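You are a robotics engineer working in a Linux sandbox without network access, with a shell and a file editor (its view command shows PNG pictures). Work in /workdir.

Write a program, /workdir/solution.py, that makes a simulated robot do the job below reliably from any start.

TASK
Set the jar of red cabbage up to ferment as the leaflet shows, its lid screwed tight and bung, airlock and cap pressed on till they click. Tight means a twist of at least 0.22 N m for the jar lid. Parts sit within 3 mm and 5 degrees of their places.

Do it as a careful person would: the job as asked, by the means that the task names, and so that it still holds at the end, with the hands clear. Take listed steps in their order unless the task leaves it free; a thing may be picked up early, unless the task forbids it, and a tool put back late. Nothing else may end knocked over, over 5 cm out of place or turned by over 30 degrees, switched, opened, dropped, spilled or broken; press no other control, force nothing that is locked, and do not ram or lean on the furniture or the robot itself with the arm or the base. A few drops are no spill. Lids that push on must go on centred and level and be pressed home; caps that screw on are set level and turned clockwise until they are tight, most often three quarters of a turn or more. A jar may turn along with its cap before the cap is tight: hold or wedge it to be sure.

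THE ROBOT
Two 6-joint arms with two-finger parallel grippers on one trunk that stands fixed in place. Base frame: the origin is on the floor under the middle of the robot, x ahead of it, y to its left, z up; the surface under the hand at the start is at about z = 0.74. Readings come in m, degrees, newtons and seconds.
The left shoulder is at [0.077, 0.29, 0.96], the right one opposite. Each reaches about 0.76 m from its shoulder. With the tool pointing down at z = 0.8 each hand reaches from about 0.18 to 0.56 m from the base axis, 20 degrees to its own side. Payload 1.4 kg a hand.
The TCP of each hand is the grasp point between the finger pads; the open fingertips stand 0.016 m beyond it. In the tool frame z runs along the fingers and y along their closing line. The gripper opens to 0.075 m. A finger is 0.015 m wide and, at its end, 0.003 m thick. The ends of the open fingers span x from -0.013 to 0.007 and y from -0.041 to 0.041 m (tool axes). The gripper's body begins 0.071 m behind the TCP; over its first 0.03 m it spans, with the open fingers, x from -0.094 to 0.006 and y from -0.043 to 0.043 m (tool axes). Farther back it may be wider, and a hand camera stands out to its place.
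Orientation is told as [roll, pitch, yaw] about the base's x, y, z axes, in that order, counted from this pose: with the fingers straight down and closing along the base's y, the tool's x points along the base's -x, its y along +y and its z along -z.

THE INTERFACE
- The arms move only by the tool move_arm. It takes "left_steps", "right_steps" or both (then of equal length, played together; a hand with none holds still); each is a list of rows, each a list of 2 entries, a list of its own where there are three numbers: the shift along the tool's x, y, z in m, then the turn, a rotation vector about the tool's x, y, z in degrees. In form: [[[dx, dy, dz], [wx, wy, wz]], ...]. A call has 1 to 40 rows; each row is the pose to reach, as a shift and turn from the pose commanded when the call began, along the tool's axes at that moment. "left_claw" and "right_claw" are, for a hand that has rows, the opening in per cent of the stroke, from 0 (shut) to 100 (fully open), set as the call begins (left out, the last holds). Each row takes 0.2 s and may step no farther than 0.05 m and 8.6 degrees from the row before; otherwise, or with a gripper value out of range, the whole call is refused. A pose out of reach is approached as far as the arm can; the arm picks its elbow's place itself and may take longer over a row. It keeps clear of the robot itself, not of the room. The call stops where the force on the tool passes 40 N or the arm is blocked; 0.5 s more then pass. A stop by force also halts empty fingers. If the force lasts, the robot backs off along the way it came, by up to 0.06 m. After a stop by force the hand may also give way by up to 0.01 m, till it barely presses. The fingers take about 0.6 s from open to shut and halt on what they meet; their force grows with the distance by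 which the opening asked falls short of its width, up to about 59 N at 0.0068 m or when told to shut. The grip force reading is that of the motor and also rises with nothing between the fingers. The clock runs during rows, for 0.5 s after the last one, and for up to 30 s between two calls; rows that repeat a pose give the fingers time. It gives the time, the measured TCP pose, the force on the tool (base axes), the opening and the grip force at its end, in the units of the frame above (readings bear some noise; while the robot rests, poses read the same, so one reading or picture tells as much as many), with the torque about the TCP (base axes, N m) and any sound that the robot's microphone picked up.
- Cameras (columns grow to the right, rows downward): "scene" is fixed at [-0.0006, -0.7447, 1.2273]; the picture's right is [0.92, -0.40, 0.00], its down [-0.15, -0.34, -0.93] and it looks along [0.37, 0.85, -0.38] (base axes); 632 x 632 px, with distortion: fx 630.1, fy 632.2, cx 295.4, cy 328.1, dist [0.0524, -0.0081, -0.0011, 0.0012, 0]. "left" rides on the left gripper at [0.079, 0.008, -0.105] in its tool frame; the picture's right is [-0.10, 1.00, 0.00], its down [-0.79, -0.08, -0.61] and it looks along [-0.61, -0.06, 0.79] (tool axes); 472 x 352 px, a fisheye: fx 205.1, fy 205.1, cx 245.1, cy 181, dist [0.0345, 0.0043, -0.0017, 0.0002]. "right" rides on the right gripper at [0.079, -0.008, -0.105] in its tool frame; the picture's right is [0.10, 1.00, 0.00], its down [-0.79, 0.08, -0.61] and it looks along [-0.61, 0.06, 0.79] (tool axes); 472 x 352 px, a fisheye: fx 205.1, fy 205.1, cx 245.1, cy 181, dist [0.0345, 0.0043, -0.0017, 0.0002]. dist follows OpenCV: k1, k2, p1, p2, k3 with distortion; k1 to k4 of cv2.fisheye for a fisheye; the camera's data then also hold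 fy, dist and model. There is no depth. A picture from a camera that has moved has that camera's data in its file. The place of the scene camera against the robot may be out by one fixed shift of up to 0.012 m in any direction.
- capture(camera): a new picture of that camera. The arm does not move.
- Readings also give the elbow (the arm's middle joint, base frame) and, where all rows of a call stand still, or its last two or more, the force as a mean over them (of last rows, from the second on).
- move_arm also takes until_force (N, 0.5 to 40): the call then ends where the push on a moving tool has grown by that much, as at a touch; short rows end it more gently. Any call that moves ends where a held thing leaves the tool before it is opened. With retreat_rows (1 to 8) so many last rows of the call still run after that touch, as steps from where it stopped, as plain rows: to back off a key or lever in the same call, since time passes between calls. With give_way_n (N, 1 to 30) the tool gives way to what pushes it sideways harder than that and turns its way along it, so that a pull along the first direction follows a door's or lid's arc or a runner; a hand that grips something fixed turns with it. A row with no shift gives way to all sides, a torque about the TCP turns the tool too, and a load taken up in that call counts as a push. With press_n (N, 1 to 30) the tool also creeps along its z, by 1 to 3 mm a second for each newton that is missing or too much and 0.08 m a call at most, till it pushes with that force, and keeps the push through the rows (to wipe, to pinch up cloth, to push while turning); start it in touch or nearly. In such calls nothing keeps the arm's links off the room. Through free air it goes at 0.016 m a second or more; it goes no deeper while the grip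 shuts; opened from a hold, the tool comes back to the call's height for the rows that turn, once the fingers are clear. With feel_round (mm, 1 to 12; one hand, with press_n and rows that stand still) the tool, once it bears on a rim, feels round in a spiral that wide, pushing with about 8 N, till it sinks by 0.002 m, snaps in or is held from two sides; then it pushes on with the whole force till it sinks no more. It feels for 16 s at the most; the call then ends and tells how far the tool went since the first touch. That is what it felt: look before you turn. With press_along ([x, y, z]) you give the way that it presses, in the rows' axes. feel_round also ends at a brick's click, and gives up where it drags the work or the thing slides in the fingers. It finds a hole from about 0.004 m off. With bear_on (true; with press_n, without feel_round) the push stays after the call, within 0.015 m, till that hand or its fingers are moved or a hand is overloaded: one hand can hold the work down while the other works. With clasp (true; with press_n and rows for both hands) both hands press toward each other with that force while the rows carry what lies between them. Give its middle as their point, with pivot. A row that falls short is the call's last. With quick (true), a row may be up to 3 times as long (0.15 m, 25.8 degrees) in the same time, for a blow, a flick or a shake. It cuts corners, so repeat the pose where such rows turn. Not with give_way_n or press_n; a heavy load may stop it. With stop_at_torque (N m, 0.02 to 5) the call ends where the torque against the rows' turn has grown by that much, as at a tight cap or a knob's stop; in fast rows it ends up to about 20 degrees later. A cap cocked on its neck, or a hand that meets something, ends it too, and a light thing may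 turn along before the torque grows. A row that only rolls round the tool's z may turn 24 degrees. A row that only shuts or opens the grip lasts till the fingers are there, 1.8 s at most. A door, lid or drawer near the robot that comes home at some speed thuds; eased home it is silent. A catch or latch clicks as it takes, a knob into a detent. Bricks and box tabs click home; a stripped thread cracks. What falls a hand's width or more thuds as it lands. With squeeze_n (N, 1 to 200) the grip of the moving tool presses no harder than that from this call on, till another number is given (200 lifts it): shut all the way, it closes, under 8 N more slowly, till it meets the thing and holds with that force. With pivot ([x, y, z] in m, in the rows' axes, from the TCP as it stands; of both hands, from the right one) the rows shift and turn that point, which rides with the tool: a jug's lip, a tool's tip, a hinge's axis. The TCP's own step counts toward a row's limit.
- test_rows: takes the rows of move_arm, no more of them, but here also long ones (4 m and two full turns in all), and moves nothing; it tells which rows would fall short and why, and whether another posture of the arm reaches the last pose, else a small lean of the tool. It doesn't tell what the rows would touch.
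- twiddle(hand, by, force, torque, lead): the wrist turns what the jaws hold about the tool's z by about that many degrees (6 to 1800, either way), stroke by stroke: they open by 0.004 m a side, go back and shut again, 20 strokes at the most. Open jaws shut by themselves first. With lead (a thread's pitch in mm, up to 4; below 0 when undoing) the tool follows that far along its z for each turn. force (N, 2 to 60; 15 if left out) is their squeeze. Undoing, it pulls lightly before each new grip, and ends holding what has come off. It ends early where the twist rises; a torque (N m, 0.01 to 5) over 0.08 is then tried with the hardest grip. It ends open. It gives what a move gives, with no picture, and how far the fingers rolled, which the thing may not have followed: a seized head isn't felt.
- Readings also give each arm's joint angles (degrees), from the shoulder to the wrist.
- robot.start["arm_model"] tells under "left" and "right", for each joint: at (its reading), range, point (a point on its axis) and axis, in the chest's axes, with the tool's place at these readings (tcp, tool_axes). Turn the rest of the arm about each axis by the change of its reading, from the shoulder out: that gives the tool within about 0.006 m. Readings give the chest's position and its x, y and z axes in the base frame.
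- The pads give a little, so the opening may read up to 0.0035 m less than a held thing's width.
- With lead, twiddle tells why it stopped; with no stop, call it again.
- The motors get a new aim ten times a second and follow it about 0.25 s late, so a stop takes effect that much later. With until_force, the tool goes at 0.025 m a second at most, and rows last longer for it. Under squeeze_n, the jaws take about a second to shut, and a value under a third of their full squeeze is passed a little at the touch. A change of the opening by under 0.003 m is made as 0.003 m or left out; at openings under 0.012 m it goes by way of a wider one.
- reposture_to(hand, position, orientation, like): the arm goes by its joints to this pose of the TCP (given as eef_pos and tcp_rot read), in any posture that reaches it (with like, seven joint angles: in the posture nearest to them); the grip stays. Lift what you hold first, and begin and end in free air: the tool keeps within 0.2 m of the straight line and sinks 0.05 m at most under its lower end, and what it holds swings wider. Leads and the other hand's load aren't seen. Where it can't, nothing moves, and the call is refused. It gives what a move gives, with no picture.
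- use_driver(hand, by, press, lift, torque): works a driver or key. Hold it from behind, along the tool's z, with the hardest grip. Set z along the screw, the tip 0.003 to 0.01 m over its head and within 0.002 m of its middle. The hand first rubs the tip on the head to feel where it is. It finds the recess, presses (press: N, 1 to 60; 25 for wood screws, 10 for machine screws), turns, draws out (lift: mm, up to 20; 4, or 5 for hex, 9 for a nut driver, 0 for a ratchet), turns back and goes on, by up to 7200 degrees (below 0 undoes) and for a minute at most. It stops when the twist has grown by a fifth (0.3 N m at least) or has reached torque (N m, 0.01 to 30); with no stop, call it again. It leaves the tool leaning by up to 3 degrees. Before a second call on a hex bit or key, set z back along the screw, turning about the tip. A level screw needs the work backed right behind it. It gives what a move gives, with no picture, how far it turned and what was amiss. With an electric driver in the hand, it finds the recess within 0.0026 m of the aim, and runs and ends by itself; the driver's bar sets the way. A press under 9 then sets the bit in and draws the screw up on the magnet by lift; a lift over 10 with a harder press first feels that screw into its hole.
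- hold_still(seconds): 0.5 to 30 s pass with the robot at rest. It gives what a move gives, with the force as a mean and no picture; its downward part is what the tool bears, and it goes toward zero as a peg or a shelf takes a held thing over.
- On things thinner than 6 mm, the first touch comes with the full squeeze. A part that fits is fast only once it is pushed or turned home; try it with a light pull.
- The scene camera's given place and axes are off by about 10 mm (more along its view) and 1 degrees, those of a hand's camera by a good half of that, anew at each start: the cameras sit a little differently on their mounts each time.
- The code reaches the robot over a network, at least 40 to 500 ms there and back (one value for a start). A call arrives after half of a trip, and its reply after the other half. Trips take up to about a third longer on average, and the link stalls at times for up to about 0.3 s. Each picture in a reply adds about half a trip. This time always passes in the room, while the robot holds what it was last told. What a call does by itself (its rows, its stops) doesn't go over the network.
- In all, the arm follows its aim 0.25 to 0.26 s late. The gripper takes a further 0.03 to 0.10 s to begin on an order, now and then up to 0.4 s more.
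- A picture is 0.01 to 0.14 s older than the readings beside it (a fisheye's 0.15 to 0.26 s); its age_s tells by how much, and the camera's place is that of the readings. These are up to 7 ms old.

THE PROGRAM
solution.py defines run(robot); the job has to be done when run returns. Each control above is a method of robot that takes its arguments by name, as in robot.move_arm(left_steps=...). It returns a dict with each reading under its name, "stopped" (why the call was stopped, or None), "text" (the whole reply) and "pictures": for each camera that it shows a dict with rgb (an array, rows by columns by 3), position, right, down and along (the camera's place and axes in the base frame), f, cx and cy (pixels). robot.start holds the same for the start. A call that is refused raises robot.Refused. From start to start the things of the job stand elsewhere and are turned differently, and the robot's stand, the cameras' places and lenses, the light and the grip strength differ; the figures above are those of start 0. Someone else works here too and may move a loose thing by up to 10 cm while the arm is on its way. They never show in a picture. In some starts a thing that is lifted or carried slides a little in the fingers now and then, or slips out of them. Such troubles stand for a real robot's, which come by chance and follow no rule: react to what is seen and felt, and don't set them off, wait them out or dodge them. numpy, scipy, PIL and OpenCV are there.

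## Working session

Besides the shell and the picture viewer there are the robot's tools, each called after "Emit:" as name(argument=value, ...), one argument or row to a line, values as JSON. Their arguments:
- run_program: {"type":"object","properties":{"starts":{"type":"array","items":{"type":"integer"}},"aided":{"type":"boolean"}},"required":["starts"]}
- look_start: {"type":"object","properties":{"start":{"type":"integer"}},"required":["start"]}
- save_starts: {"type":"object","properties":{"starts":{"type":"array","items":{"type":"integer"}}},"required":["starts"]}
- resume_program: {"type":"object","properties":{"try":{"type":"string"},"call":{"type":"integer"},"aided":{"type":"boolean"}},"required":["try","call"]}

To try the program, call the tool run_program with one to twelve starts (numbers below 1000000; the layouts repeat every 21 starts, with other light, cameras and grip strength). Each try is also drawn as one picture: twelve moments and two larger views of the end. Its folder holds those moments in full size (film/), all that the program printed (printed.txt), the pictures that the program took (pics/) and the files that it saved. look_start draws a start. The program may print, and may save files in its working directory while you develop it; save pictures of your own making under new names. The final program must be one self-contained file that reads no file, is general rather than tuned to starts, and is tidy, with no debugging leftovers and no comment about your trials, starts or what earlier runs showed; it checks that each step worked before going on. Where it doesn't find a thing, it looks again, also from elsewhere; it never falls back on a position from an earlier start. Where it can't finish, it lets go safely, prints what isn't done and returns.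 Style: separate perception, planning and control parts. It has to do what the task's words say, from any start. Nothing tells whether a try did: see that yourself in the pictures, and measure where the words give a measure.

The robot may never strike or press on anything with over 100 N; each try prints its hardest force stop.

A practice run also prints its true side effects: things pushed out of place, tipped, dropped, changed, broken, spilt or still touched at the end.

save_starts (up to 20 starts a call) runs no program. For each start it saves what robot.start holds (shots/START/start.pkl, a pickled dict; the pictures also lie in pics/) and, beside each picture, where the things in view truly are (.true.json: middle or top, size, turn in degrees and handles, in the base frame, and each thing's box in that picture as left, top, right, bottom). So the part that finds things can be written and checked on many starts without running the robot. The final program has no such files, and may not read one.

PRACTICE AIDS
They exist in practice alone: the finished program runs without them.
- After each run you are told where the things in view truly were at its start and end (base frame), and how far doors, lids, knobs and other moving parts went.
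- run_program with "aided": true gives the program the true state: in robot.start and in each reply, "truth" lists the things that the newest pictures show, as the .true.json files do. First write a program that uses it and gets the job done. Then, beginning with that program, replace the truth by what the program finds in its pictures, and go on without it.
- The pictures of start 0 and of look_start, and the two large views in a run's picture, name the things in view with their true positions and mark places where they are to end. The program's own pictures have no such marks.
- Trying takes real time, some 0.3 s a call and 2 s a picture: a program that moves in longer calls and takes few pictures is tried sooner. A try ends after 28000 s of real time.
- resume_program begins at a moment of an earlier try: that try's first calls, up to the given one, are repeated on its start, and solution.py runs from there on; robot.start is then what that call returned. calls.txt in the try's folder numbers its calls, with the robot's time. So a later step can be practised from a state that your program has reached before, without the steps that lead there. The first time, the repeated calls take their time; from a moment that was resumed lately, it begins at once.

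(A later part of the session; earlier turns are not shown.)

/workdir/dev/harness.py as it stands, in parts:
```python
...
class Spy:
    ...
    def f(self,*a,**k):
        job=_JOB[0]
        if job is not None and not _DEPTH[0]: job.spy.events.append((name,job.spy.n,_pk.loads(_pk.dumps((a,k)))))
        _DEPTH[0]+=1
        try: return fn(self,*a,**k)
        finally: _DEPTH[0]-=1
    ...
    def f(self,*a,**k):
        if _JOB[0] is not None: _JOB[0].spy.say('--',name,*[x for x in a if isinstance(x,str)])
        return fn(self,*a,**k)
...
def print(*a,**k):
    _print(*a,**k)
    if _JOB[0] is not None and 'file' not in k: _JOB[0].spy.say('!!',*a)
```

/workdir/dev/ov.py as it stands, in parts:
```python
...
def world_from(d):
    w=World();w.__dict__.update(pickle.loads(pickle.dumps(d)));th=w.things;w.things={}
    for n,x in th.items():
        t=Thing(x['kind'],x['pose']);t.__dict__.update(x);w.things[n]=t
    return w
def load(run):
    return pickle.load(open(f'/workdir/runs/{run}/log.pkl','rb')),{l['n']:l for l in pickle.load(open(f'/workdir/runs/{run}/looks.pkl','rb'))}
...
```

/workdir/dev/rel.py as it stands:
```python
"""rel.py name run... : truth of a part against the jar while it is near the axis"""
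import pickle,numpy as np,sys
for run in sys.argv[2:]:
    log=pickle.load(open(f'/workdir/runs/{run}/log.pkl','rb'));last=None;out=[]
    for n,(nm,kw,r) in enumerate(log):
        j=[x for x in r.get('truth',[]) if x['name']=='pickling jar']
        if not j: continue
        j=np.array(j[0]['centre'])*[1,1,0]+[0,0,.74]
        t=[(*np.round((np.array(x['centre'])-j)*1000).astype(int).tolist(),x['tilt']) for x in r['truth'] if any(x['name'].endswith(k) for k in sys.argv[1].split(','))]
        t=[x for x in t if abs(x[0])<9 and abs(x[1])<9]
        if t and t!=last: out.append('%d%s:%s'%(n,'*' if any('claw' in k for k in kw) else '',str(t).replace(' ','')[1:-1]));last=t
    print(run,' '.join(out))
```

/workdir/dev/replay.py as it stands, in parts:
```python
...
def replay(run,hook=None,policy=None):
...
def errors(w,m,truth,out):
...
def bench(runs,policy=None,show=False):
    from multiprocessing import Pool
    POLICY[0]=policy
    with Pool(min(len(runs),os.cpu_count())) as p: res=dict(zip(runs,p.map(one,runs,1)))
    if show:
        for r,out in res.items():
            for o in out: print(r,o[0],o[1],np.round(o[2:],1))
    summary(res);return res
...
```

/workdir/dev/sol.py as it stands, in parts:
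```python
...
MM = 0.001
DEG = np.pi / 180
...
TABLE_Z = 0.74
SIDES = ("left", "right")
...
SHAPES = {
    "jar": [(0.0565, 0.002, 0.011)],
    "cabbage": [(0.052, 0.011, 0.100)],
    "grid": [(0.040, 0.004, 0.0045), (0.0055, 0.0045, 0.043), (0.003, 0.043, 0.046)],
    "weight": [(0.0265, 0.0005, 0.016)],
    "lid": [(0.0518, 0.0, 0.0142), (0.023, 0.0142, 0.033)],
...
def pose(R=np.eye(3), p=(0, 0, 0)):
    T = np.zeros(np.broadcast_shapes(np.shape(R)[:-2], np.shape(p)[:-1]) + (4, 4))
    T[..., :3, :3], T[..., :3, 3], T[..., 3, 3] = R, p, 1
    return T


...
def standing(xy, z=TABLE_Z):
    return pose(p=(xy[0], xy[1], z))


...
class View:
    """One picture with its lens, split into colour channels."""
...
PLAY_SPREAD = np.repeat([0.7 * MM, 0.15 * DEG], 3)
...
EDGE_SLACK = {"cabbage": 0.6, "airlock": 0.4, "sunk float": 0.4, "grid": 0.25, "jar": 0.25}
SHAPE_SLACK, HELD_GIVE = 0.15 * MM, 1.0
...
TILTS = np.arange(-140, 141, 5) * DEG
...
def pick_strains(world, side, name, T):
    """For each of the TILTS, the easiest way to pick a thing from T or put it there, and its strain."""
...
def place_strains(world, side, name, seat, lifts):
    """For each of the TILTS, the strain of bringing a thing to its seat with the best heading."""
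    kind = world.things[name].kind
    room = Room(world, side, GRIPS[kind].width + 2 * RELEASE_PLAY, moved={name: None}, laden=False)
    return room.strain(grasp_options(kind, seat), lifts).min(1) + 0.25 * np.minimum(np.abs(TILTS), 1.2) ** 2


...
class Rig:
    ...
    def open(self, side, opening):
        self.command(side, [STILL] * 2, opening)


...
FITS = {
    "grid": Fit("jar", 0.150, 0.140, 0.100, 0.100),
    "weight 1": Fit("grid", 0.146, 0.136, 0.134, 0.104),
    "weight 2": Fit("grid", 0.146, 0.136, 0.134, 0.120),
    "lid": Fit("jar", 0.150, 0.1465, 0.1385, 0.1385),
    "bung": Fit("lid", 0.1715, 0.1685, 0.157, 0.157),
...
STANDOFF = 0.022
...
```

```bash
cd /workdir && awk '/===== airlock/{f=1} f' runs/025_start8/trace.txt | grep -v "capture" | cut -c1-230 | head -64 | sed -E 's/M\[[^]]*\]//'; cat dev/rz.py | head -30
```

```text
===== airlock
-- grasp airlock left
#352 t519 move r n15 d[ 159.  -232.1 -204.7]  -> p[ 227.2 -495.9 1064.2] F[-0.5  0.2 -0.7]  w33.6 g0  
#353 t521 move l n9 d[108.3  32.9 129. ] {'left_claw': 58.67} -> p[391.4 -35.9 820.3] F[-1.7  2.   0. ]  w44.1 g0  
   seen l.cab:19/45 l.jar:40/42 l.float:75/75 l.airlock:201/208
#355 t523 move l n6 d[ 5.4 -2.5 35.1]  -> p[388.9 -32.  785.7] F[-0.2 -0.   0.2]  w44.1 g0  
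   seen l.cab:1/49 l.jar:38/41 l.float:92/92 l.cap:6/17 l.airlock:203/234
#357 t525 move l n4 d[ 1.9  0.4 18.4]  -> p[389.2 -32.3 766.3] F[-0.2  0.1  0.9]  w44.1 g0  
#358 t527 move l n3 d[0. 0. 0.] {'squeeze_n': 25, 'left_claw': 0.0} -> p[389.6 -31.7 765. ] F[-0.  -0.3  0.8]  w32.7 g26  
#359 t529 move l n7 d[ -4.3   1.  -50.6]  -> p[389.  -31.2 816.2] F[ 0.1 -0.6 -0.6]  w32.7 g25  
   seen l.cab:6/31 l.float:75/75 l.cap:18/25 l.airlock:179/225
   held airlock true[-12. 197.  68.] tilt90 est[-10.6 196.5  66.5] tilt90.0 err[ 1.4 -0.5 -1.5] inhand [-1.  -0.1  8.3] sd [0.6 0.2 1.5]
-- bring airlock
#361 t535 move l n24 d[-133.2  -43.  -220.7]  -> p[ 353.2 -143.  1045.8] F[ 0.9 -1.2 -0.4]  w32.7 g26  
   seen l.bung:41/47 l.airlock:152/224
   held airlock true[-40.  61. 281.] tilt1 est[-39.5  63.4 284.7] tilt1.4 err[0.5 2.4 3.7] inhand [-0.6 -0.1  8.3] sd [0.5 0.2 1.2]
#363 t537 move l n7 d[43.7 -3.  70.7]  -> p[ 394.  -206.6 1011.5] F[-0.6  1.2  0.3]  w32.7 g25  
#364 t541 move r n17 d[126.7 150.9  37.1] {'right_claw': 100.0} -> p[ 267.3 -312.7  992.4] F[ 0.4 -0.6  0.1]  w74.8 g0  
   seen l.lid:47/133 l.bung:86/92 l.airlock:156/221 r.cab:47/120 r.jar:39/81 r.lid:130/148 r.bung:32/37 r.float:34/34 r.cap:47/47 r.airlock:98/109
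   held airlock true[  1.  -3. 247.] tilt1 est[  2.2  -4.2 249.2] tilt0.6 err[ 1.2 -1.2  2.2] inhand [-0.1 -0.1  7.7] sd [0.3 0.2 0.7]
-- enter airlock
#367 t543 move l n4 d[17.5  0.6 -5.5]  -> p[ 392.  -204.3  994. ] F[-0.3  0.4  0.6]  w32.7 g26  
#368 t544 move l n3 d[ 0.3  0.5 -0.1]  -> p[ 392.  -204.3  993.9] F[-0.1  0.7  0.4]  w32.7 g26  
#369 t546 move l n3 d[ 0.2  0.5 -0.1]  -> p[ 393.7 -203.6  994.2] F[-0.1  0.1  0.5]  w32.7 g25  
#370 t547 move l n3 d[ 0.3 -0.4 -0.3]  -> p[ 393.1 -203.9  993.6] F[ 0.4 -0.1  0.6]  w32.7 g26  
   seen l.lid:139/188 l.bung:48/86 l.airlock:132/201 r.cab:37/121 r.jar:43/81 r.lid:131/148 r.bung:28/33 r.float:34/34 r.cap:47/47 r.airlock:83/96
   held airlock true[  0.  -1. 229.] tilt2 est[  0.6  -1.5 231.3] tilt0.2 err[ 0.6 -0.5  2.3] inhand [ 0.2 -0.   7.7] sd [0.3 0.2 0.6]
#373 t548 move l n3 d[-0.4  0.7  0.3]  -> p[ 393.3 -203.7  993.6] F[-0.1  0.1 -0.1]  w32.7 g26  
   seen l.lid:139/189 l.bung:49/86 l.airlock:133/196 r.cab:33/119 r.jar:40/81 r.lid:131/148 r.bung:31/33 r.float:34/34 r.cap:47/47 r.airlock:84/95
   held airlock true[  0.  -1. 229.] tilt2 est[  0.5  -1.3 231. ] tilt0.4 err[ 0.5 -0.3  2. ] inhand [ 0.3 -0.   7.5] sd [0.3 0.2 0.6]
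#376 t550 move l n3 d[-0.4  0.4  0.5]  -> p[ 393.6 -203.5  993.3] F[ 0.3 -0.1 -1. ]  w32.7 g26  
   seen l.lid:156/191 l.bung:47/85 l.airlock:136/211 r.cab:34/121 r.jar:41/81 r.lid:132/148 r.bung:30/33 r.float:34/34 r.cap:47/47 r.airlock:81/89
   held airlock true[ -1.  -1. 228.] tilt1 est[  0.5  -0.7 230.2] tilt0.5 err[1.5 0.3 2.2] inhand [ 0.3 -0.   7.4] sd [0.3 0.2 0.5]
#379 t552 move l n3 d[-0.8  0.2  0.8]  -> p[ 393.9 -204.5  993.6] F[ 0.4  0.3 -1.2]  w32.7 g26  
#380 t553 move l n3 d[-0.6  0.3  0. ]  -> p[ 393.8 -204.3  994.5] F[ 0.1 -0.2 -1.1]  w32.7 g25  
#381 t554 move l n3 d[-0.1  0.3  0.1]  -> p[ 394.9 -203.7  995. ] F[ 0.3 -0.2 -1.2]  w32.7 g26  
#382 t555 move l n3 d[ 0.1 -0.3 -0. ]  -> p[ 394.9 -203.7  995. ] F[-0.2 -0.2 -1. ]  w32.7 g26  
#383 t556 move l n3 d[ 0.1 -0.3 -0. ]  -> p[ 395.  -203.5  995.6] F[-0.2 -0.2  0.2]  w32.7 g26  
   seen l.lid:157/199 l.bung:54/88 l.airlock:141/215 r.cab:31/121 r.jar:41/81 r.lid:129/148 r.bung:31/34 r.float:34/34 r.cap:47/47 r.airlock:82/94
   held airlock true[  0.  -1. 231.] tilt1 est[  1.1  -1.6 233. ] tilt0.2 err[ 1.1 -0.6  2. ] inhand [ 0.4 -0.   7.3] sd [0.3 0.2 0.5]
#386 t558 move l n3 d[ 0.9  0.4 -0.4]  -> p[ 394.  -204.5  995.6] F[-0.1 -0.4  0.1]  w32.7 g26  
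#387 t559 move l n3 d[ 0.7  0.7 -0.3]  -> p[ 394.9 -204.3  994. ] F[-1.   0.8  0.6]  w32.7 g25  
#388 t560 move l n3 d[-0.2  0.3 -0.4]  -> p[ 394.4 -203.8  993.3] F[ 1.2 -1.2 -1.2]  w32.7 g26  
#389 t562 move l n3 d[-0.5  0.3 -0. ]  -> p[ 395.3 -203.6  994.1] F[-0.3  0.2 -0.1]  w32.7 g26  
   seen l.lid:143/194 l.bung:53/88 l.airlock:133/196 r.cab:36/121 r.jar:42/81 r.lid:127/148 r.bung:30/33 r.float:34/34 r.cap:47/47 r.airlock:84/91
   held airlock true[  0.  -1. 229.] tilt1 est[  1.4  -1.2 231.2] tilt0.1 err[ 1.4 -0.2  2.2] inhand [ 0.4 -0.   7.3] sd [0.3 0.2 0.5]
#392 t564 move l n7 d[11.2  0.1 -1.4]  -> p[ 394.6 -203.2  990.4] F[-1.3  1.   2.7]  w32.7 g26  
   seen l.lid:141/192 l.bung:44/86 l.airlock:116/186 r.cab:30/121 r.jar:43/81 r.lid:125/148 r.bung:30/34 r.float:34/34 r.cap:47/47 r.airlock:83/90
   held airlock true[  1.  -1. 226.] tilt2 est[  1.8  -0.3 228.6] tilt1.4 err[0.8 0.7 2.6] inhand [ 0.4 -0.   7.3] sd [0.3 0.2 0.5]
#395 t566 move l n3 d[-1.6 -0.1  1.2]  -> p[ 395.1 -202.9  990.9] F[-1.2  1.2  1. ]  w32.7 g25  
#396 t567 move l n3 d[ 2.8 -0.  -0.6]  -> p[ 394.4 -203.4  990.5] F[-1.2  1.9  2.2]  w32.7 g25  
#397 t568 move l n3 d[ 2.9 -0.  -0.6]  -> p[ 394.6 -203.5  990.3] F[-2.7  3.4  3.1]  w32.7 g26  
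#398 t569 move l n3 d[ 2.8  0.  -0.7]  -> p[ 395.  -203.4  990.4] F[-0.7  0.9  2.2]  w32.7 g26  
#399 t570 move l n3 d[ 2.9 -0.  -0.6]  -> p[ 395.  -203.3  990. ] F[-1.8  2.2  3.2]  w32.7 g26  
#400 t571 move l n3 d[ 5.7  0.  -1.3]  -> p[ 394.9 -203.   989. ] F[-0.6  0.4  3.3]  w32.7 g26  
#401 t573 move l n3 d[ 5.7 -0.  -1.2]  -> p[ 395.  -202.9  987.9] F[-2.5  2.7  5.8]  w32.7 g26  
#402 t574 move l n4 d[-26.5   0.    4.4]  -> p[ 396.1 -204.1  990.4] F[-3.1  3.8  0.2]  w32.7 g25  
   seen l.lid:125/194 l.bung:51/87 l.airlock:114/199 r.cab:38/121 r.jar:39/81 r.lid:127/148 r.bung:29/34 r.float:34/34 r.cap:47/47 r.airlock:78/83
   held airlock true[  0.  -2. 226.] tilt0 est[  1.8  -1.4 227.7] tilt0.8 err[1.8 0.6 1.7] inhand [ 0.4 -0.   7.2] sd [0.3 0.2 0.6]
#405 t576 move l n3 d[-5.1  0.5  2.3]  -> p[ 397.  -204.8  992.8] F[-0.6 -0.1 -0.8]  w32.7 g26  
#406 t577 move l n3 d[ 0.4 -0.5 -1.6]  -> p[ 396.4 -204.3  992.9] F[ 0.4 -1.3 -1.4]  w32.7 g25  
#407 t578 move l n3 d[-0.8 -0.2 -0.2]  -> p[ 395.8 -203.9  993.6] F[ 0.7 -1.1 -1.2]  w32.7 g26  
   seen l.lid:146/191 l.bung:56/88 l.airlock:127/197 r.cab:33/121 r.jar:41/81 r.lid:126/148 r.bung:30/33 r.float:34/34 r.cap:47/47 r.airlock:86/90
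   held airlock true[  1.  -1. 228.] tilt1 est[  2.   -0.3 230.6] tilt0.8 err[1.  0.7 2.6] inhand [ 0.5 -0.   6.8] sd [0.5 0.3 0.7]
import sys
sys.path.insert(0,'/workdir/dev')
from replay import *
# rz.py run name scale w,h n:cam ...  replayed estimate + edges
run,name,sc,crop=sys.argv[1],sys.argv[2],int(sys.argv[3]),list(map(int,sys.argv[4].split(',')));want=[(int(a.split(':')[0]),{'l':'left','r':'right'}[a.split(':')[1]]) for a in sys.argv[5:]];ims=[]
class Done(Exception): pass
def hook(w,m,truth,out):
    if name in w.things and w.things[name].holder:
        t=truth_of(truth,w,m.q,name);T=w.pose_of(name,m.q);print(m.n,list(m.views),'tilt %.1f'%(angle_between(T[:3,2],UP)/DEG),t and t['tilt'],m.shares(name),carry(w.things[name].pose,UP*GRIPS[w.things[name].kind].height)*1000)
    for n,c in want:
        if n!=m.n: continue
        v=m.views[c];im=canvas(v,sc);raw=im.copy();T=inverse(v.pose)@w.pose_of(name,m.q)
        for k in w.things[name].looks: dots(im,outline(v,SHAPES[k],T)[1],sc,(0,255,255))
        for k,e in m.seen.get((c,name),[]): dots(im,e.pixels,sc,(0,0,255));dots(im,e.pixels+1/sc,sc,(0,0,255))
        p=v.pixels_of(middle_of(w.things[name].kind,T)).astype(int);x0,y0=np.clip(p[0]-crop[0]//2,0,472-crop[0]),np.clip(p[1]-crop[1]//2,0,352-crop[1])
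        s=np.s_[y0*sc:(y0+crop[1])*sc,x0*sc:(x0+crop[0])*sc];ims.append(im[s])
    if m.n>=max(n for n,c in want): raise Done
try: replay(run,hook)
except Done: pass
cv2.imwrite('/workdir/pics/m.png',np.hstack(ims))
```

```bash
cd /workdir && python3 dev/rz.py 025_start8 airlock 4 220,240 394:l 394:r | tail -3; python3 dev/rel.py airlock 025_start8 | tr ' ' '\n' | grep ",22[0-6]," | sed 's/.*://' | sort | uniq -c | sort -rn | head -20
```

```text
385 ['left', 'right'] tilt 0.2 1 [('airlock', np.int64(215), np.int64(141)), ('airlock', np.int64(94), np.int64(82))] [ 0.38 -0.03  7.35]
391 ['left', 'right'] tilt 0.1 1 [('airlock', np.int64(196), np.int64(133)), ('airlock', np.int64(91), np.int64(84))] [ 0.4  -0.03  7.3 ]
394 ['left', 'right'] tilt 1.4 2 [('airlock', np.int64(186), np.int64(116)), ('airlock', np.int64(90), np.int64(83))] [ 0.43 -0.03  7.31]
      4 (1,-2,226,1)
      4 (1,-1,226,2)
      4 (0,-1,226,2)
      3 (1,-1,226,1)
      3 (0,-1,226,1)
      2 (1,-2,226,0)
      2 (1,-1,225,1)
      2 (0,-2,226,1)
      1 (1,-3,226,0)
      1 (1,-1,226,0)
      1 (0,0,225,1)
      1 (0,0,225,0)
      1 (0,-2,226,0)
      1 (0,-1,225,0)
```

View /workdir/pics/m.png

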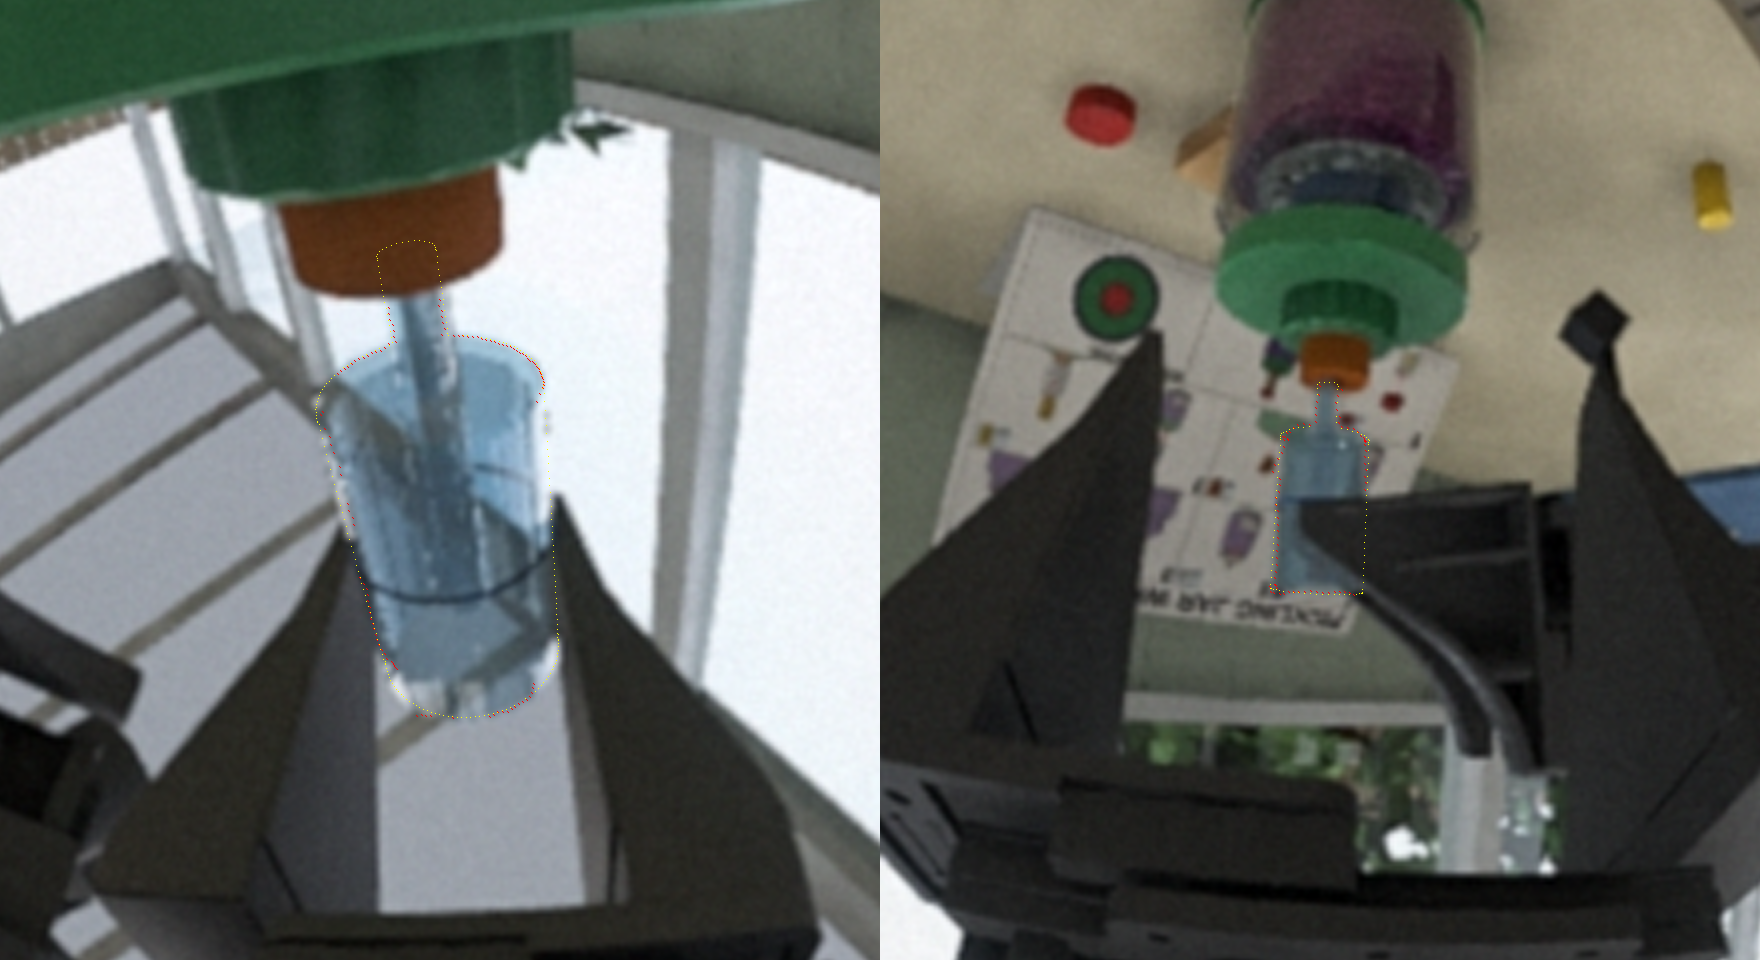

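```bash
cd /workdir && cat > dev/ins.py <<'E'
"""ins.py kind zmax run...: truth and force while a push fit goes in"""
import pickle,numpy as np,sys
for run in sys.argv[3:]:
    log=pickle.load(open(f'/workdir/runs/{run}/log.pkl','rb'));out=[];done=0
    for n,(nm,kw,r) in enumerate(log):
        j=[x for x in r.get('truth',[]) if x['name']=='pickling jar'];t=[x for x in r.get('truth',[]) if x['name'].endswith(sys.argv[1])]
        if nm!='move_arm' or not j or not t: continue
        d=np.round((np.array(t[0]['centre'])-np.array(j[0]['centre'])*[1,1,0]-[0,0,.74])*1000).astype(int)
        if abs(d[0])>9 or abs(d[1])>9 or d[2]>int(sys.argv[2]): continue
        sd='left' if 'left_steps' in kw else 'right';F=r.get(sd+'_mean force',r[sd+'_force'])
        out.append('%d%s:(%d,%d,%d,%d)%.0f%s'%(n,'*' if any('claw' in k for k in kw) else '',*d,t[0]['tilt'],F[2],'!' if r.get('heard') else ''))
        if r.get('heard') or len(out)>34: break
    print(run,' '.join(out))
E
python3 dev/ins.py airlock 227 021_start1 022_start3 022_start12 025_start5 025_start6 025_start7 025_start13 025_start8
```

```text
021_start1 308:(-2,0,227,2)1 309:(-2,0,227,2)-0 310:(-2,0,227,2)-1 319:(-1,-2,227,0)0 322:(-1,-1,222,1)1 325*:(0,-1,218,1)0 326:(-1,-1,216,1)-0 327:(-1,-1,215,1)0 328:(-1,-1,211,1)0 329:(-1,-1,210,1)-0 330:(-1,-1,207,1)2 331:(-1,-1,207,1)1 332:(-1,-1,207,1)2 333:(0,-1,206,1)4 334:(-1,-1,206,1)6 335:(-1,-1,206,1)8 336:(-1,-1,206,1)8 337:(-1,-1,206,1)10 338:(-1,-1,206,1)12 339:(-1,0,206,0)12 340:(-1,0,206,1)15 341:(-1,0,206,1)16 342:(0,0,205,1)15!
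022_start3 342:(-2,1,226,2)1 345:(-2,1,225,1)0 346:(-3,0,225,2)1 347:(-3,0,225,2)2 348:(-2,0,225,2)1 349:(-2,0,225,2)3 350:(-2,0,224,2)3 351:(-2,0,224,2)3 352:(-2,0,224,2)4 353:(-2,0,212,3)3 354:(-2,0,212,3)0 357*:(-2,0,212,3)2 358:(-2,0,212,3)1 359:(-2,0,212,3)2 360:(-2,0,212,3)2 361:(-2,0,212,3)2 362:(-2,0,211,3)2 363:(-1,-1,211,3)4 364:(-2,0,211,3)4 365:(-1,-1,210,3)3 366:(-2,-1,210,3)5 367:(-1,-1,209,3)5 368:(-1,0,207,2)5 369:(-1,0,207,3)7 370:(-1,0,207,2)6 371:(-1,0,207,2)8 372:(-2,0,207,2)8 373:(-2,0,207,2)8 374:(-2,-1,207,3)10 375:(-2,-1,207,3)10 376:(-2,-1,207,2)11 377:(-2,-2,207,2)11 378:(-1,-1,207,2)12 379:(-2,-1,206,2)14 380:(-2,-1,206,2)14
022_start12 359:(0,0,227,1)0 363:(3,-1,226,2)5 366:(3,-1,225,2)3 367:(2,-1,225,2)4 368:(2,-1,224,2)5 369:(2,0,217,3)0 370:(2,0,213,2)1 373*:(2,0,213,2)0 374:(1,0,212,2)0 375:(1,0,210,2)1 376:(1,0,209,3)-0 377:(1,0,208,2)2 378:(1,0,207,2)3 379:(1,0,207,2)5 380:(1,0,207,2)7 381:(1,0,207,2)5 382:(1,0,206,2)9 383:(1,0,207,2)9 384:(1,0,206,2)12 385:(1,0,206,2)12 386:(1,0,206,2)15 387:(1,0,206,2)14 388:(1,0,206,2)17 389:(1,0,206,2)17 390:(1,0,206,2)18 391:(1,0,205,1)19!
025_start5 415:(-3,1,227,1)0 419:(0,-1,227,1)0 423:(1,0,226,1)5 426:(1,1,225,1)5 427:(0,0,221,0)1 428:(0,0,216,0)1 429:(0,0,212,0)0 432*:(0,0,212,0)0 433:(0,0,210,0)0 434:(0,0,207,0)-0 435:(0,0,206,0)3 436:(0,0,206,1)4 437:(0,0,206,0)3 438:(0,0,206,0)3 439:(0,0,206,1)6 440:(0,0,206,0)5 441:(0,0,206,1)8 442:(0,0,206,0)4 443:(0,0,206,1)10 444:(0,0,206,0)6 445:(0,0,206,1)13 446:(0,0,206,0)11 447:(0,0,206,0)13 448:(0,0,206,0)14 449:(0,0,206,0)13 450:(0,0,206,0)15 451:(0,0,206,0)16 452:(0,0,206,1)17 453:(0,0,206,1)18 454:(0,0,206,1)19 455:(0,0,206,0)19 456:(0,1,209,0)-1 457*:(0,0,206,0)-1 458:(0,0,206,0)-1 459:(0,0,206,0)1
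025_start6 400:(-1,0,225,1)1 403:(-1,0,225,1)0 404:(-2,0,225,2)1 405:(-2,0,225,2)1 406:(-2,0,225,2)1 407:(-2,0,225,2)2 408:(-2,0,224,2)3 409:(-2,0,224,2)3 410:(-2,0,224,3)4 411:(-3,0,214,5)3 412:(-2,0,214,4)1 415*:(-2,0,214,4)1 416:(-2,0,213,4)-1 417:(-2,0,213,4)-0 418:(-2,0,213,4)-0 419:(-2,0,213,4)-0 420:(-2,0,213,4)1 421:(-2,0,212,4)3 422:(-2,0,212,4)2 423:(-2,0,212,4)6 424:(-2,0,211,3)2 425:(-2,0,210,4)6 426:(-2,0,209,3)3 427:(-2,0,209,3)7 428:(-3,0,209,3)6 429:(-3,-1,209,3)6 430:(-3,-1,208,3)8 431:(-2,-1,208,3)8 432:(-2,-1,207,3)10 433:(-3,0,207,3)9 434:(-2,0,207,3)10 435:(-2,-1,206,3)13 436:(-2,-1,206,3)12 437:(-2,-1,206,3)15 438:(-2,0,206,3)14
025_start7 407:(0,1,226,1)0 408:(0,1,226,1)-1 409:(0,1,227,1)-0 410:(0,1,227,1)-1 421:(2,2,227,1)3 422:(1,2,227,1)4 423:(1,1,208,2)3 424:(1,2,208,1)2 427*:(1,1,208,1)2 428:(1,1,208,1)2 429:(1,1,208,1)2 430:(1,1,208,1)3 431:(1,1,208,1)3 432:(1,1,208,1)4 433:(0,1,208,2)3 434:(0,1,208,1)6 435:(0,1,208,1)6 436:(0,1,207,2)6 437:(1,1,207,2)7 438:(1,1,207,2)8 439:(1,0,207,1)9 440:(0,0,207,1)9 441:(0,0,207,1)10 442:(0,0,207,1)11 443:(0,0,207,1)11 444:(0,0,207,2)11 445:(0,1,207,2)11 446:(0,1,207,2)13 447:(0,1,207,2)13 448:(0,1,207,1)14 449:(0,1,206,2)15!
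025_start13 475:(-2,-1,227,1)0 495:(0,-2,225,2)6 498:(0,-2,224,2)4 499:(0,-2,224,2)7 500:(0,-2,214,4)2 501:(0,-1,212,3)1 504*:(0,-1,212,3)1 505:(0,-1,211,3)2 506:(0,-1,210,3)4 507:(0,-1,210,3)4 508:(0,-1,209,3)9 509:(0,-1,208,3)9 510:(0,-1,207,2)11 511:(0,-1,206,2)13 512:(0,-1,206,2)14 513:(0,0,205,0)20!
025_start8 392:(1,-1,226,2)3 395:(1,-1,226,2)1 396:(1,-1,226,2)2 397:(1,-1,227,2)3 398:(1,-1,227,2)2 399:(0,-1,226,2)3 400:(0,-1,226,2)3 401:(0,-1,226,2)6 402:(0,-2,226,0)0 405:(2,-2,227,1)-1 406:(1,-1,227,1)-1 414:(0,0,227,0)0 415:(0,0,227,0)-0 429:(0,-2,226,1)2 432:(0,-2,227,0)3 433:(1,-2,227,0)1 434:(1,-3,227,0)2 435:(1,-2,227,0)3 436:(1,-3,227,0)4 437:(1,-2,227,0)4 438:(1,-2,226,0)4 439:(1,-2,226,1)7 444:(0,-1,227,2)-1 448:(1,-2,226,1)3 451:(1,-2,227,1)4 452:(2,-3,227,1)4 453:(2,-2,227,1)4 454:(2,-2,227,1)5 455:(2,-3,227,0)3 456:(2,-3,227,0)5 457:(2,-3,227,0)6 458:(1,-3,227,1)6 459:(1,-3,227,1)7 460:(3,-5,227,0)1 463:(4,-7,227,1)-1
```

```bash
cd /workdir && cat dev/shape.py | head -50; grep -h "   check" runs/022*/trace.txt runs/025*/trace.txt | sed -E 's/ +check ([a-z]+( [12])?) true(\[[^]]*\]).*tilt([0-9.]+) err(\[[^]]*\]).*/\1 \3 \5 \4/' | sort | awk '{printf "%s | ", $0} END{print ""}' | sed 's/  */ /g'
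```

```text
# linear bundle adjustment of rim radius / height per kind, things at true places
import sys,pickle,glob,collections,os
sys.path.insert(0,'/workdir/dev')
from ov import *
from t_survey import NM
def true_poses(truth,w):
    P={}
    for n,t in w.things.items():
        if t.holder or n in('stand','airlock') or not t.looks: continue
        m=middle_of(t.kind,t.pose);c=[x for x in truth if NM.get(x['name'])==t.kind]
        if not c: continue
        x=min(c,key=lambda x:np.linalg.norm(np.array(x['centre'])-m))
        if x['foot_top_z'][0]<0.7405 and x['tilt']==0 and np.linalg.norm(np.array(x['centre'][:2])-m[:2])<0.03: P[n]=standing(x['centre'])
    return P
def pictures(run):
    log,looks=load(run);f=f'/workdir/runs/{run}/state_survey.pkl'
    if os.path.exists(f):
        st=pickle.load(open(f,'rb'));w=world_from(st['world']);gm=st['rig']['given_mounts']
        for n in range(1,min(looks)):
            if log[n][0]!='capture': continue
            (c,p),=log[n][2]['pictures'].items();v=View(p);wh=v.table_colour();v.balance(wh if wh is not None else st['rig']['white'][c])
            q={s:PARKED[s] for s in SIDES};q[c]=solve_joints(c,v.given_pose@inverse(gm[c]));m=Moment(q,{c:v});w.play={s:np.zeros(6) for s in SIDES};w.aim_views(m)
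            yield w,m,v,log[n][2]['truth']
    for n,l in looks.items():
        w,m=moment(log,l)
        for k,c in enumerate(l['cams'][::-1]): yield w,m,m.views[c],log[n-k][2]['truth']
def collect(run):
    out=[]
    for w,m,v,truth in pictures(run):
        P=true_poses(truth,w)
        if len(P)<4: continue
        local={nm:inverse(v.pose)@w.pose_of(nm,m.q) for nm in w.things};E={}
        for nm in P:
            for kind in w.things[nm].looks:
                S_=EdgeSearch(v,kind,local[nm],3,w._screens(nm,kind,local));cnt=S_.counts;e=S_.edges() if cnt[1]>max(10,0.2*cnt[0]) else None
                if e is not None: E[nm,kind]=e
        if len({k[0] for k in E})<4: continue
        C=v.pose
        for it in range(6):
            H=np.diag(np.repeat([.02,.05],3)**-2.0);g=np.zeros(6);rows=[]
            for (nm,kind),e in E.items():
                T=inverse(C)@P[nm];X=carry(T,e.points);mis=edge_misfit(v,e,T)
                G=((v.pixels_of(X[None]+1e-6*np.eye(3)[:,None])-v.pixels_of(X))*e.normals).sum(2).T/1e-6
                J=-np.c_[G,np.cross(X,G)];tol=8 if it<2 else 2 if it<4 else 0.8;wt=1/(1+(mis/tol)**2)**2*min(1,60/len(mis))*(0.2 if kind=='cabbage' else 1)
                H+=J.T*wt@J;g+=J.T*wt@mis;Gl=G@T[:3,:3]
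                rows.append((nm,kind,e.points,mis,J,Gl,wt,inverse(T)[:3,3],tuple(P[nm][:2,3].round(3))))
            if it<5: C=C@nudged(np.eye(4),-np.linalg.solve(H,g))
        out.append((run,rows))
    return out
def cls(kind,p,eye):
airlock [ 0. 0. 205.] [ 0.2 -0.6 1.7] 0.9 | airlock [ 0. 0. 205.] [0.6 0.1 1.6] 0.8 | airlock [ 0. 0. 205.] [0.9 0.5 2.5] 0.9 | airlock [ 0. 0. 205.] [1. 0.1 0.9] 1.4 | airlock [ 0. 0. 205.] [1.1 0.2 1. ] 0.3 | airlock [ 0. 0. 206.] [ 0.9 -1.2 1.8] 0.7 | bung [ 0. 0. 172.] [ 0.3 -0.1 0.5] 1.8 | bung [ 0. 0. 172.] [0. 0.2 0.4] 0.7 | bung [ 0. 0. 172.] [0. 0.3 0.6] 1.0 | bung [ 0. 0. 172.] [0.4 0.1 0.7] 0.3 | bung [ 0. 0. 172.] [0.5 0. 0.3] 0.9 | bung [ 0. 0. 172.] [0.5 0. 1.1] 0.8 | bung [ -1. 0. 173.] [1.3 0. 0.8] 0.6 | cap [ 0. 0. 240.] [ 0.8 -0.1 1.3] 0.4 | cap [ 0. 0. 240.] [1. 0.3 0.4] 0.6 | cap [ 0. 0. 240.] [1.6 0.2 0.7] 1.0 | cap [ 0. 0. 240.] [1.7 0.2 0.9] 0.3 | cap [ -1. 0. 240.] [1.9 0.2 0.6] 0.4 | float [ 0. 0. 216.] [ 0.7 -0. 0.4] 0.4 | float [ 0. 0. 217.] [ 1.5 -0.2 0.7] 0.8 | float [ 0. 1. 216.] [ 1.1 -0.7 1.6] 0.3 | float [ 1. -1. 216.] [ 0.4 -0.2 0.9] 0.8 | float [ -2. 0. 216.] [2.2 0.1 1.4] 0.2 | grid [ 0. 0. 123.] [0.5 0.1 0.5] 0.4 | grid [ 0. 1. 123.] [ 0.1 -0.7 1.3] 0.6 | grid [ 0. 1. 123.] [ 0.5 -0.9 1. ] 0.7 | grid [ 0. -1. 123.] [ 0.7 0.6 -0.2] 0.9 | grid [ -1. 0. 123.] [ 1.2 0.1 -0.2] 0.6 | grid [ -1. 0. 123.] [ 1.2 -0.2 -0.2] 0.7 | grid [ -1. 0. 123.] [ 1.2 -0.3 0.5] 0.7 | grid [ -1. 0. 123.] [ 1.4 -0.1 -0.4] 0.7 | grid [ -1. -1. 123.] [1.6 0.3 0.3] 0.9 | lid [ 0. 0. 155.] [ 0.2 -0.1 0.3] 0.3 | lid [ 0. 0. 155.] [ 0.3 -0. -0.2] 0.1 | lid [ 0. 0. 155.] [ 0.4 0.2 -0.1] 1.2 | lid [ 0. 0. 155.] [ 0.4 -0.1 -0.4] 0.4 | lid [ 0. 0. 155.] [0.3 0.1 0. ] 0.2 | lid [ 0. 0. 155.] [0.3 0.1 1.2] 0.4 | lid [ 0. 0. 155.] [0.3 0.4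 0.6] 0.6 | weight 1 [ 0. 0. 112.] [ 0.6 -0.6 0.1] 1.9 | weight 1 [ 0. 0. 112.] [0.8 0.1 0.1] 1.5 | weight 1 [ 1. 1. 112.] [-0.1 -0.6 -0.3] 0.7 | weight 1 [ 1. -1. 112.] [-0.5 0.4 0.1] 0.9 | weight 1 [ -1. 0. 112.] [ 0.5 -0.4 0.7] 0.7 | weight 1 [ -1. 1. 112.] [1.3 1.1 0. ] 1.5 | weight 1 [ -1. 3. 112.] [ 0.9 -2. 0.4] 0.3 | weight 1 [ -3. 1. 112.] [ 2.5 -1. -0.4] 1.2 | weight 1 [ -3. -2. 112.] [ 2.2 1.5 -0.3] 1.4 | weight 2 [ 0. 0. 128.] [ 0.3 0.2 -0.2] 1.7 | weight 2 [ 0. 0. 128.] [ 0.3 -0.5 -0.4] 1.5 | weight 2 [ 0. 1. 128.] [ 1.2 -1.5 -0.1] 0.6 | weight 2 [ 2. -1. 128.] [-0.4 0.8 -0.2] 1.1 | weight 2 [ -1. 0. 128.] [ 1.5 -0.5 -0.2] 0.7 | weight 2 [ -1. 1. 128.] [ 1.5 -1.3 -0.9] 1.1 | weight 2 [ -2. -1. 128.] [ 2.3 -0.7 -0.4] 0.6 | 
```

```bash
cd /workdir && cat > dev/bench.py <<'E'
"""bench.py 'patch1' 'patch2' ...: estimator benchmark with code patches"""
import sys,time
sys.path.insert(0,'/workdir/dev')
import replay,sol,copy
RUNS=open('/workdir/dev/runs.txt').read().split()
base=dict(sol.__dict__);shapes=copy.deepcopy(sol.SHAPES);slack=dict(sol.EDGE_SLACK)
for patch in sys.argv[1:]:
    sol.__dict__.update(base);sol.SHAPES.update(copy.deepcopy(shapes));sol.EDGE_SLACK.clear();sol.EDGE_SLACK.update(slack)
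    exec(patch,sol.__dict__);t=time.time();print('>>',patch,flush=True);replay.bench(RUNS);print('%.0fs'%(time.time()-t),flush=True)
E
echo 022_start3 022_start12 025_start5 025_start6 025_start7 025_start13 021_start1 022_start13 > dev/runs.txt
python3 dev/bench.py "" "SHAPES['jar']=[(0.0571,0.002,0.011)];SHAPES['airlock']=[(0.004,0.0,0.0235),(0.017,0.0235,0.081)]" "SHAPES['cabbage']=[(0.0526,0.011,0.1)]"
```

```text
>> 
grid     n 8 fwd +0.95±0.71 side +0.74±0.47 z +0.32±0.76 tilt 0.7 max 1.0 | rms 1.48 max 2.40
weight   n15 fwd +0.65±0.61 side -0.06±0.43 z +0.62±0.66 tilt 0.6 max 1.8 | rms 0.99 max 1.95
lid      n 7 fwd +1.27±0.40 side +0.43±0.36 z +0.68±0.33 tilt 0.3 max 0.6 | rms 1.45 max 1.99
bung     n 7 fwd +0.26±0.57 side -0.05±0.21 z +0.69±0.22 tilt 0.7 max 1.2 | rms 0.66 max 0.99
airlock  n 7 fwd +0.23±0.73 side -0.02±0.83 z +1.55±0.42 tilt 0.9 max 1.4 | rms 1.13 max 1.62
float    n 6 fwd +0.52±0.45 side +0.06±0.54 z +0.53±0.40 tilt 0.4 max 0.6 | rms 0.88 max 1.32
cap      n 6 fwd +0.69±0.55 side +0.33±0.35 z +0.32±0.53 tilt 0.3 max 0.6 | rms 1.01 max 1.51
all rms 1.113
136s
>> SHAPES['jar']=[(0.0571,0.002,0.011)];SHAPES['airlock']=[(0.004,0.0,0.0235),(0.017,0.0235,0.081)]
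grid     n 8 fwd +0.90±0.70 side +0.55±0.41 z +0.35±0.75 tilt 0.7 max 1.0 | rms 1.33 max 2.18
weight   n15 fwd +0.68±0.66 side -0.06±0.42 z +0.63±0.66 tilt 0.6 max 1.7 | rms 1.04 max 2.25
lid      n 7 fwd +1.22±0.38 side +0.19±0.37 z +0.74±0.32 tilt 0.3 max 0.6 | rms 1.34 max 1.88
bung     n 7 fwd +0.28±0.56 side -0.04±0.22 z +0.74±0.20 tilt 0.7 max 1.2 | rms 0.66 max 1.01
airlock  n 7 fwd +0.31±0.84 side -0.05±0.85 z +0.96±0.45 tilt 0.8 max 1.5 | rms 1.23 max 1.76
float    n 6 fwd +0.57±0.46 side +0.05±0.54 z +0.69±0.37 tilt 0.4 max 0.6 | rms 0.91 max 1.36
cap      n 6 fwd +0.76±0.56 side +0.34±0.36 z +0.44±0.52 tilt 0.3 max 0.6 | rms 1.06 max 1.60
all rms 1.105
135s
>> SHAPES['cabbage']=[(0.0526,0.011,0.1)]
grid     n 8 fwd +0.90±0.63 side +0.71±0.44 z +0.41±0.78 tilt 0.7 max 1.0 | rms 1.38 max 2.15
weight   n15 fwd +0.67±0.62 side -0.07±0.41 z +0.71±0.66 tilt 0.6 max 1.7 | rms 1.01 max 1.99
lid      n 7 fwd +1.18±0.44 side +0.34±0.23 z +0.78±0.30 tilt 0.3 max 0.6 | rms 1.32 max 1.84
bung     n 7 fwd +0.25±0.55 side -0.05±0.21 z +0.77±0.21 tilt 0.7 max 1.2 | rms 0.64 max 0.96
airlock  n 7 fwd +0.22±0.73 side -0.02±0.82 z +1.62±0.41 tilt 0.9 max 1.4 | rms 1.12 max 1.61
float    n 6 fwd +0.51±0.45 side +0.06±0.52 z +0.60±0.41 tilt 0.4 max 0.6 | rms 0.86 max 1.32
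cap      n 6 fwd +0.67±0.54 side +0.34±0.35 z +0.39±0.55 tilt 0.3 max 0.6 | rms 0.99 max 1.51
all rms 1.076
133s
```

```bash
cd /workdir && cat > /tmp/b1.sh <<'E'
cd /workdir
P="_o=getattr(View,'_orig',View.__init__);View._orig=_o
def _i(self,p):
    _o(self,p);self.focal=self.focal*FS;self.centre=self.centre+np.array(CS)
View.__init__=_i
"
python3 dev/bench.py "${P}FS=1.004;CS=(0,0)" "${P}FS=1;CS=(0,0.5)" "${P}FS=1;CS=(0,0);PLAY_SPREAD=np.repeat([0.7*MM,0.35*DEG],3)" "${P}FS=1;CS=(0,0);SHAPE_SLACK=0.3*MM" | grep -v "^_o\|^def\|^    _o\|^View\|^>>" > /tmp/b1.out
E
nohup bash /tmp/b1.sh >/dev/null 2>&1 &
cd /workdir; cat > /tmp/d1.py <<'E'
import sys;sys.path.insert(0,'/workdir/dev')
from ov import *
st=pickle.load(open('runs/025_start13/state_airlock.pkl','rb'));w=world_from(st['world'])
n='float';f=FITS[n];seat=standing(w.things['jar'].pose[:2,3],TABLE_Z+f.lowest);lifts=np.linspace(0,f.entry+STANDOFF-f.lowest,3)
print(np.round(TILTS/DEG)[24:44].astype(int))
for s in SIDES:
    print(s,'pick',pick_strains(w,s,n,w.things[n].pose)[1][24:44]);print(s,'place',place_strains(w,s,n,seat,lifts)[24:44])
print({s:w.errors[s][10:13]*1000 for s in SIDES},{s:w.errors[s][:6]/DEG for s in SIDES},w.things[n].pose[:3,3])
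st=pickle.load(open('runs/025_start17/state_survey.pkl','rb'));w=world_from(st['world'])
print({s:w.errors[s][10:13]*1000 for s in SIDES},{s:w.errors[s][:6]/DEG for s in SIDES},{n:t.pose[:2,3].round(3).tolist() for n,t in w.things.items()},w.leaflet[:3,3])
E
python3 /tmp/d1.py
```

```text
[-20 -15 -10  -5   0   5  10  15  20  25  30  35  40  45  50  55  60  65  70  75]
left pick [0.71  inf  inf  inf  inf  inf  inf  inf 1.16 1.02 1.   0.99 0.29 0.14 0.1  0.1   inf  inf  inf  inf]
left place [0.36 0.48 0.83  inf  inf  inf  inf 0.35 0.16 0.17 0.19 0.22 0.24 0.27 0.3  0.33 0.36 0.4  0.43 0.42]
right pick [0.04 0.07 0.11 0.18 0.37 0.89 1.04 1.06 1.09 1.12 1.15 1.18 1.21 0.92 1.09 1.57  inf  inf  inf  inf]
right place [ inf  inf  inf  inf  inf  inf  inf  inf  inf 0.43 0.21 0.22 0.24 0.27 0.3  0.33 0.36 0.4  0.43 0.42]
{'left': array([6.6 , 1.42, 3.98]), 'right': array([-8.86, -2.51,  2.35])} {'left': array([-0.1 ,  0.73,  0.7 ,  1.58, -0.6 ,  3.52]), 'right': array([-0.92,  0.59, -1.37,  0.88,  0.58,  1.22])} [ 0.21 -0.23  0.74]
{'left': array([-6.07,  0.9 ,  0.81]), 'right': array([-15.43,  -1.13,   2.5 ])} {'left': array([-0.1 , -0.53, -0.54, -0.45,  0.43, -0.17]), 'right': array([ 0.16,  0.25, -0.71, -2.27, -0.85, -2.03])} {'jar': [0.458, 0.195], 'stand': [0.38, -0.143], 'grid': [0.799, 0.254], 'weight 1': [0.628, 0.102], 'weight 2': [0.656, 0.189], 'lid': [0.747, 0.424], 'bung': [0.266, -0.081], 'float': [0.274, 0.001], 'cap': [0.338, 0.094], 'airlock': [0.53, 0.052]} [ 0.64 -0.11  0.74]
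```

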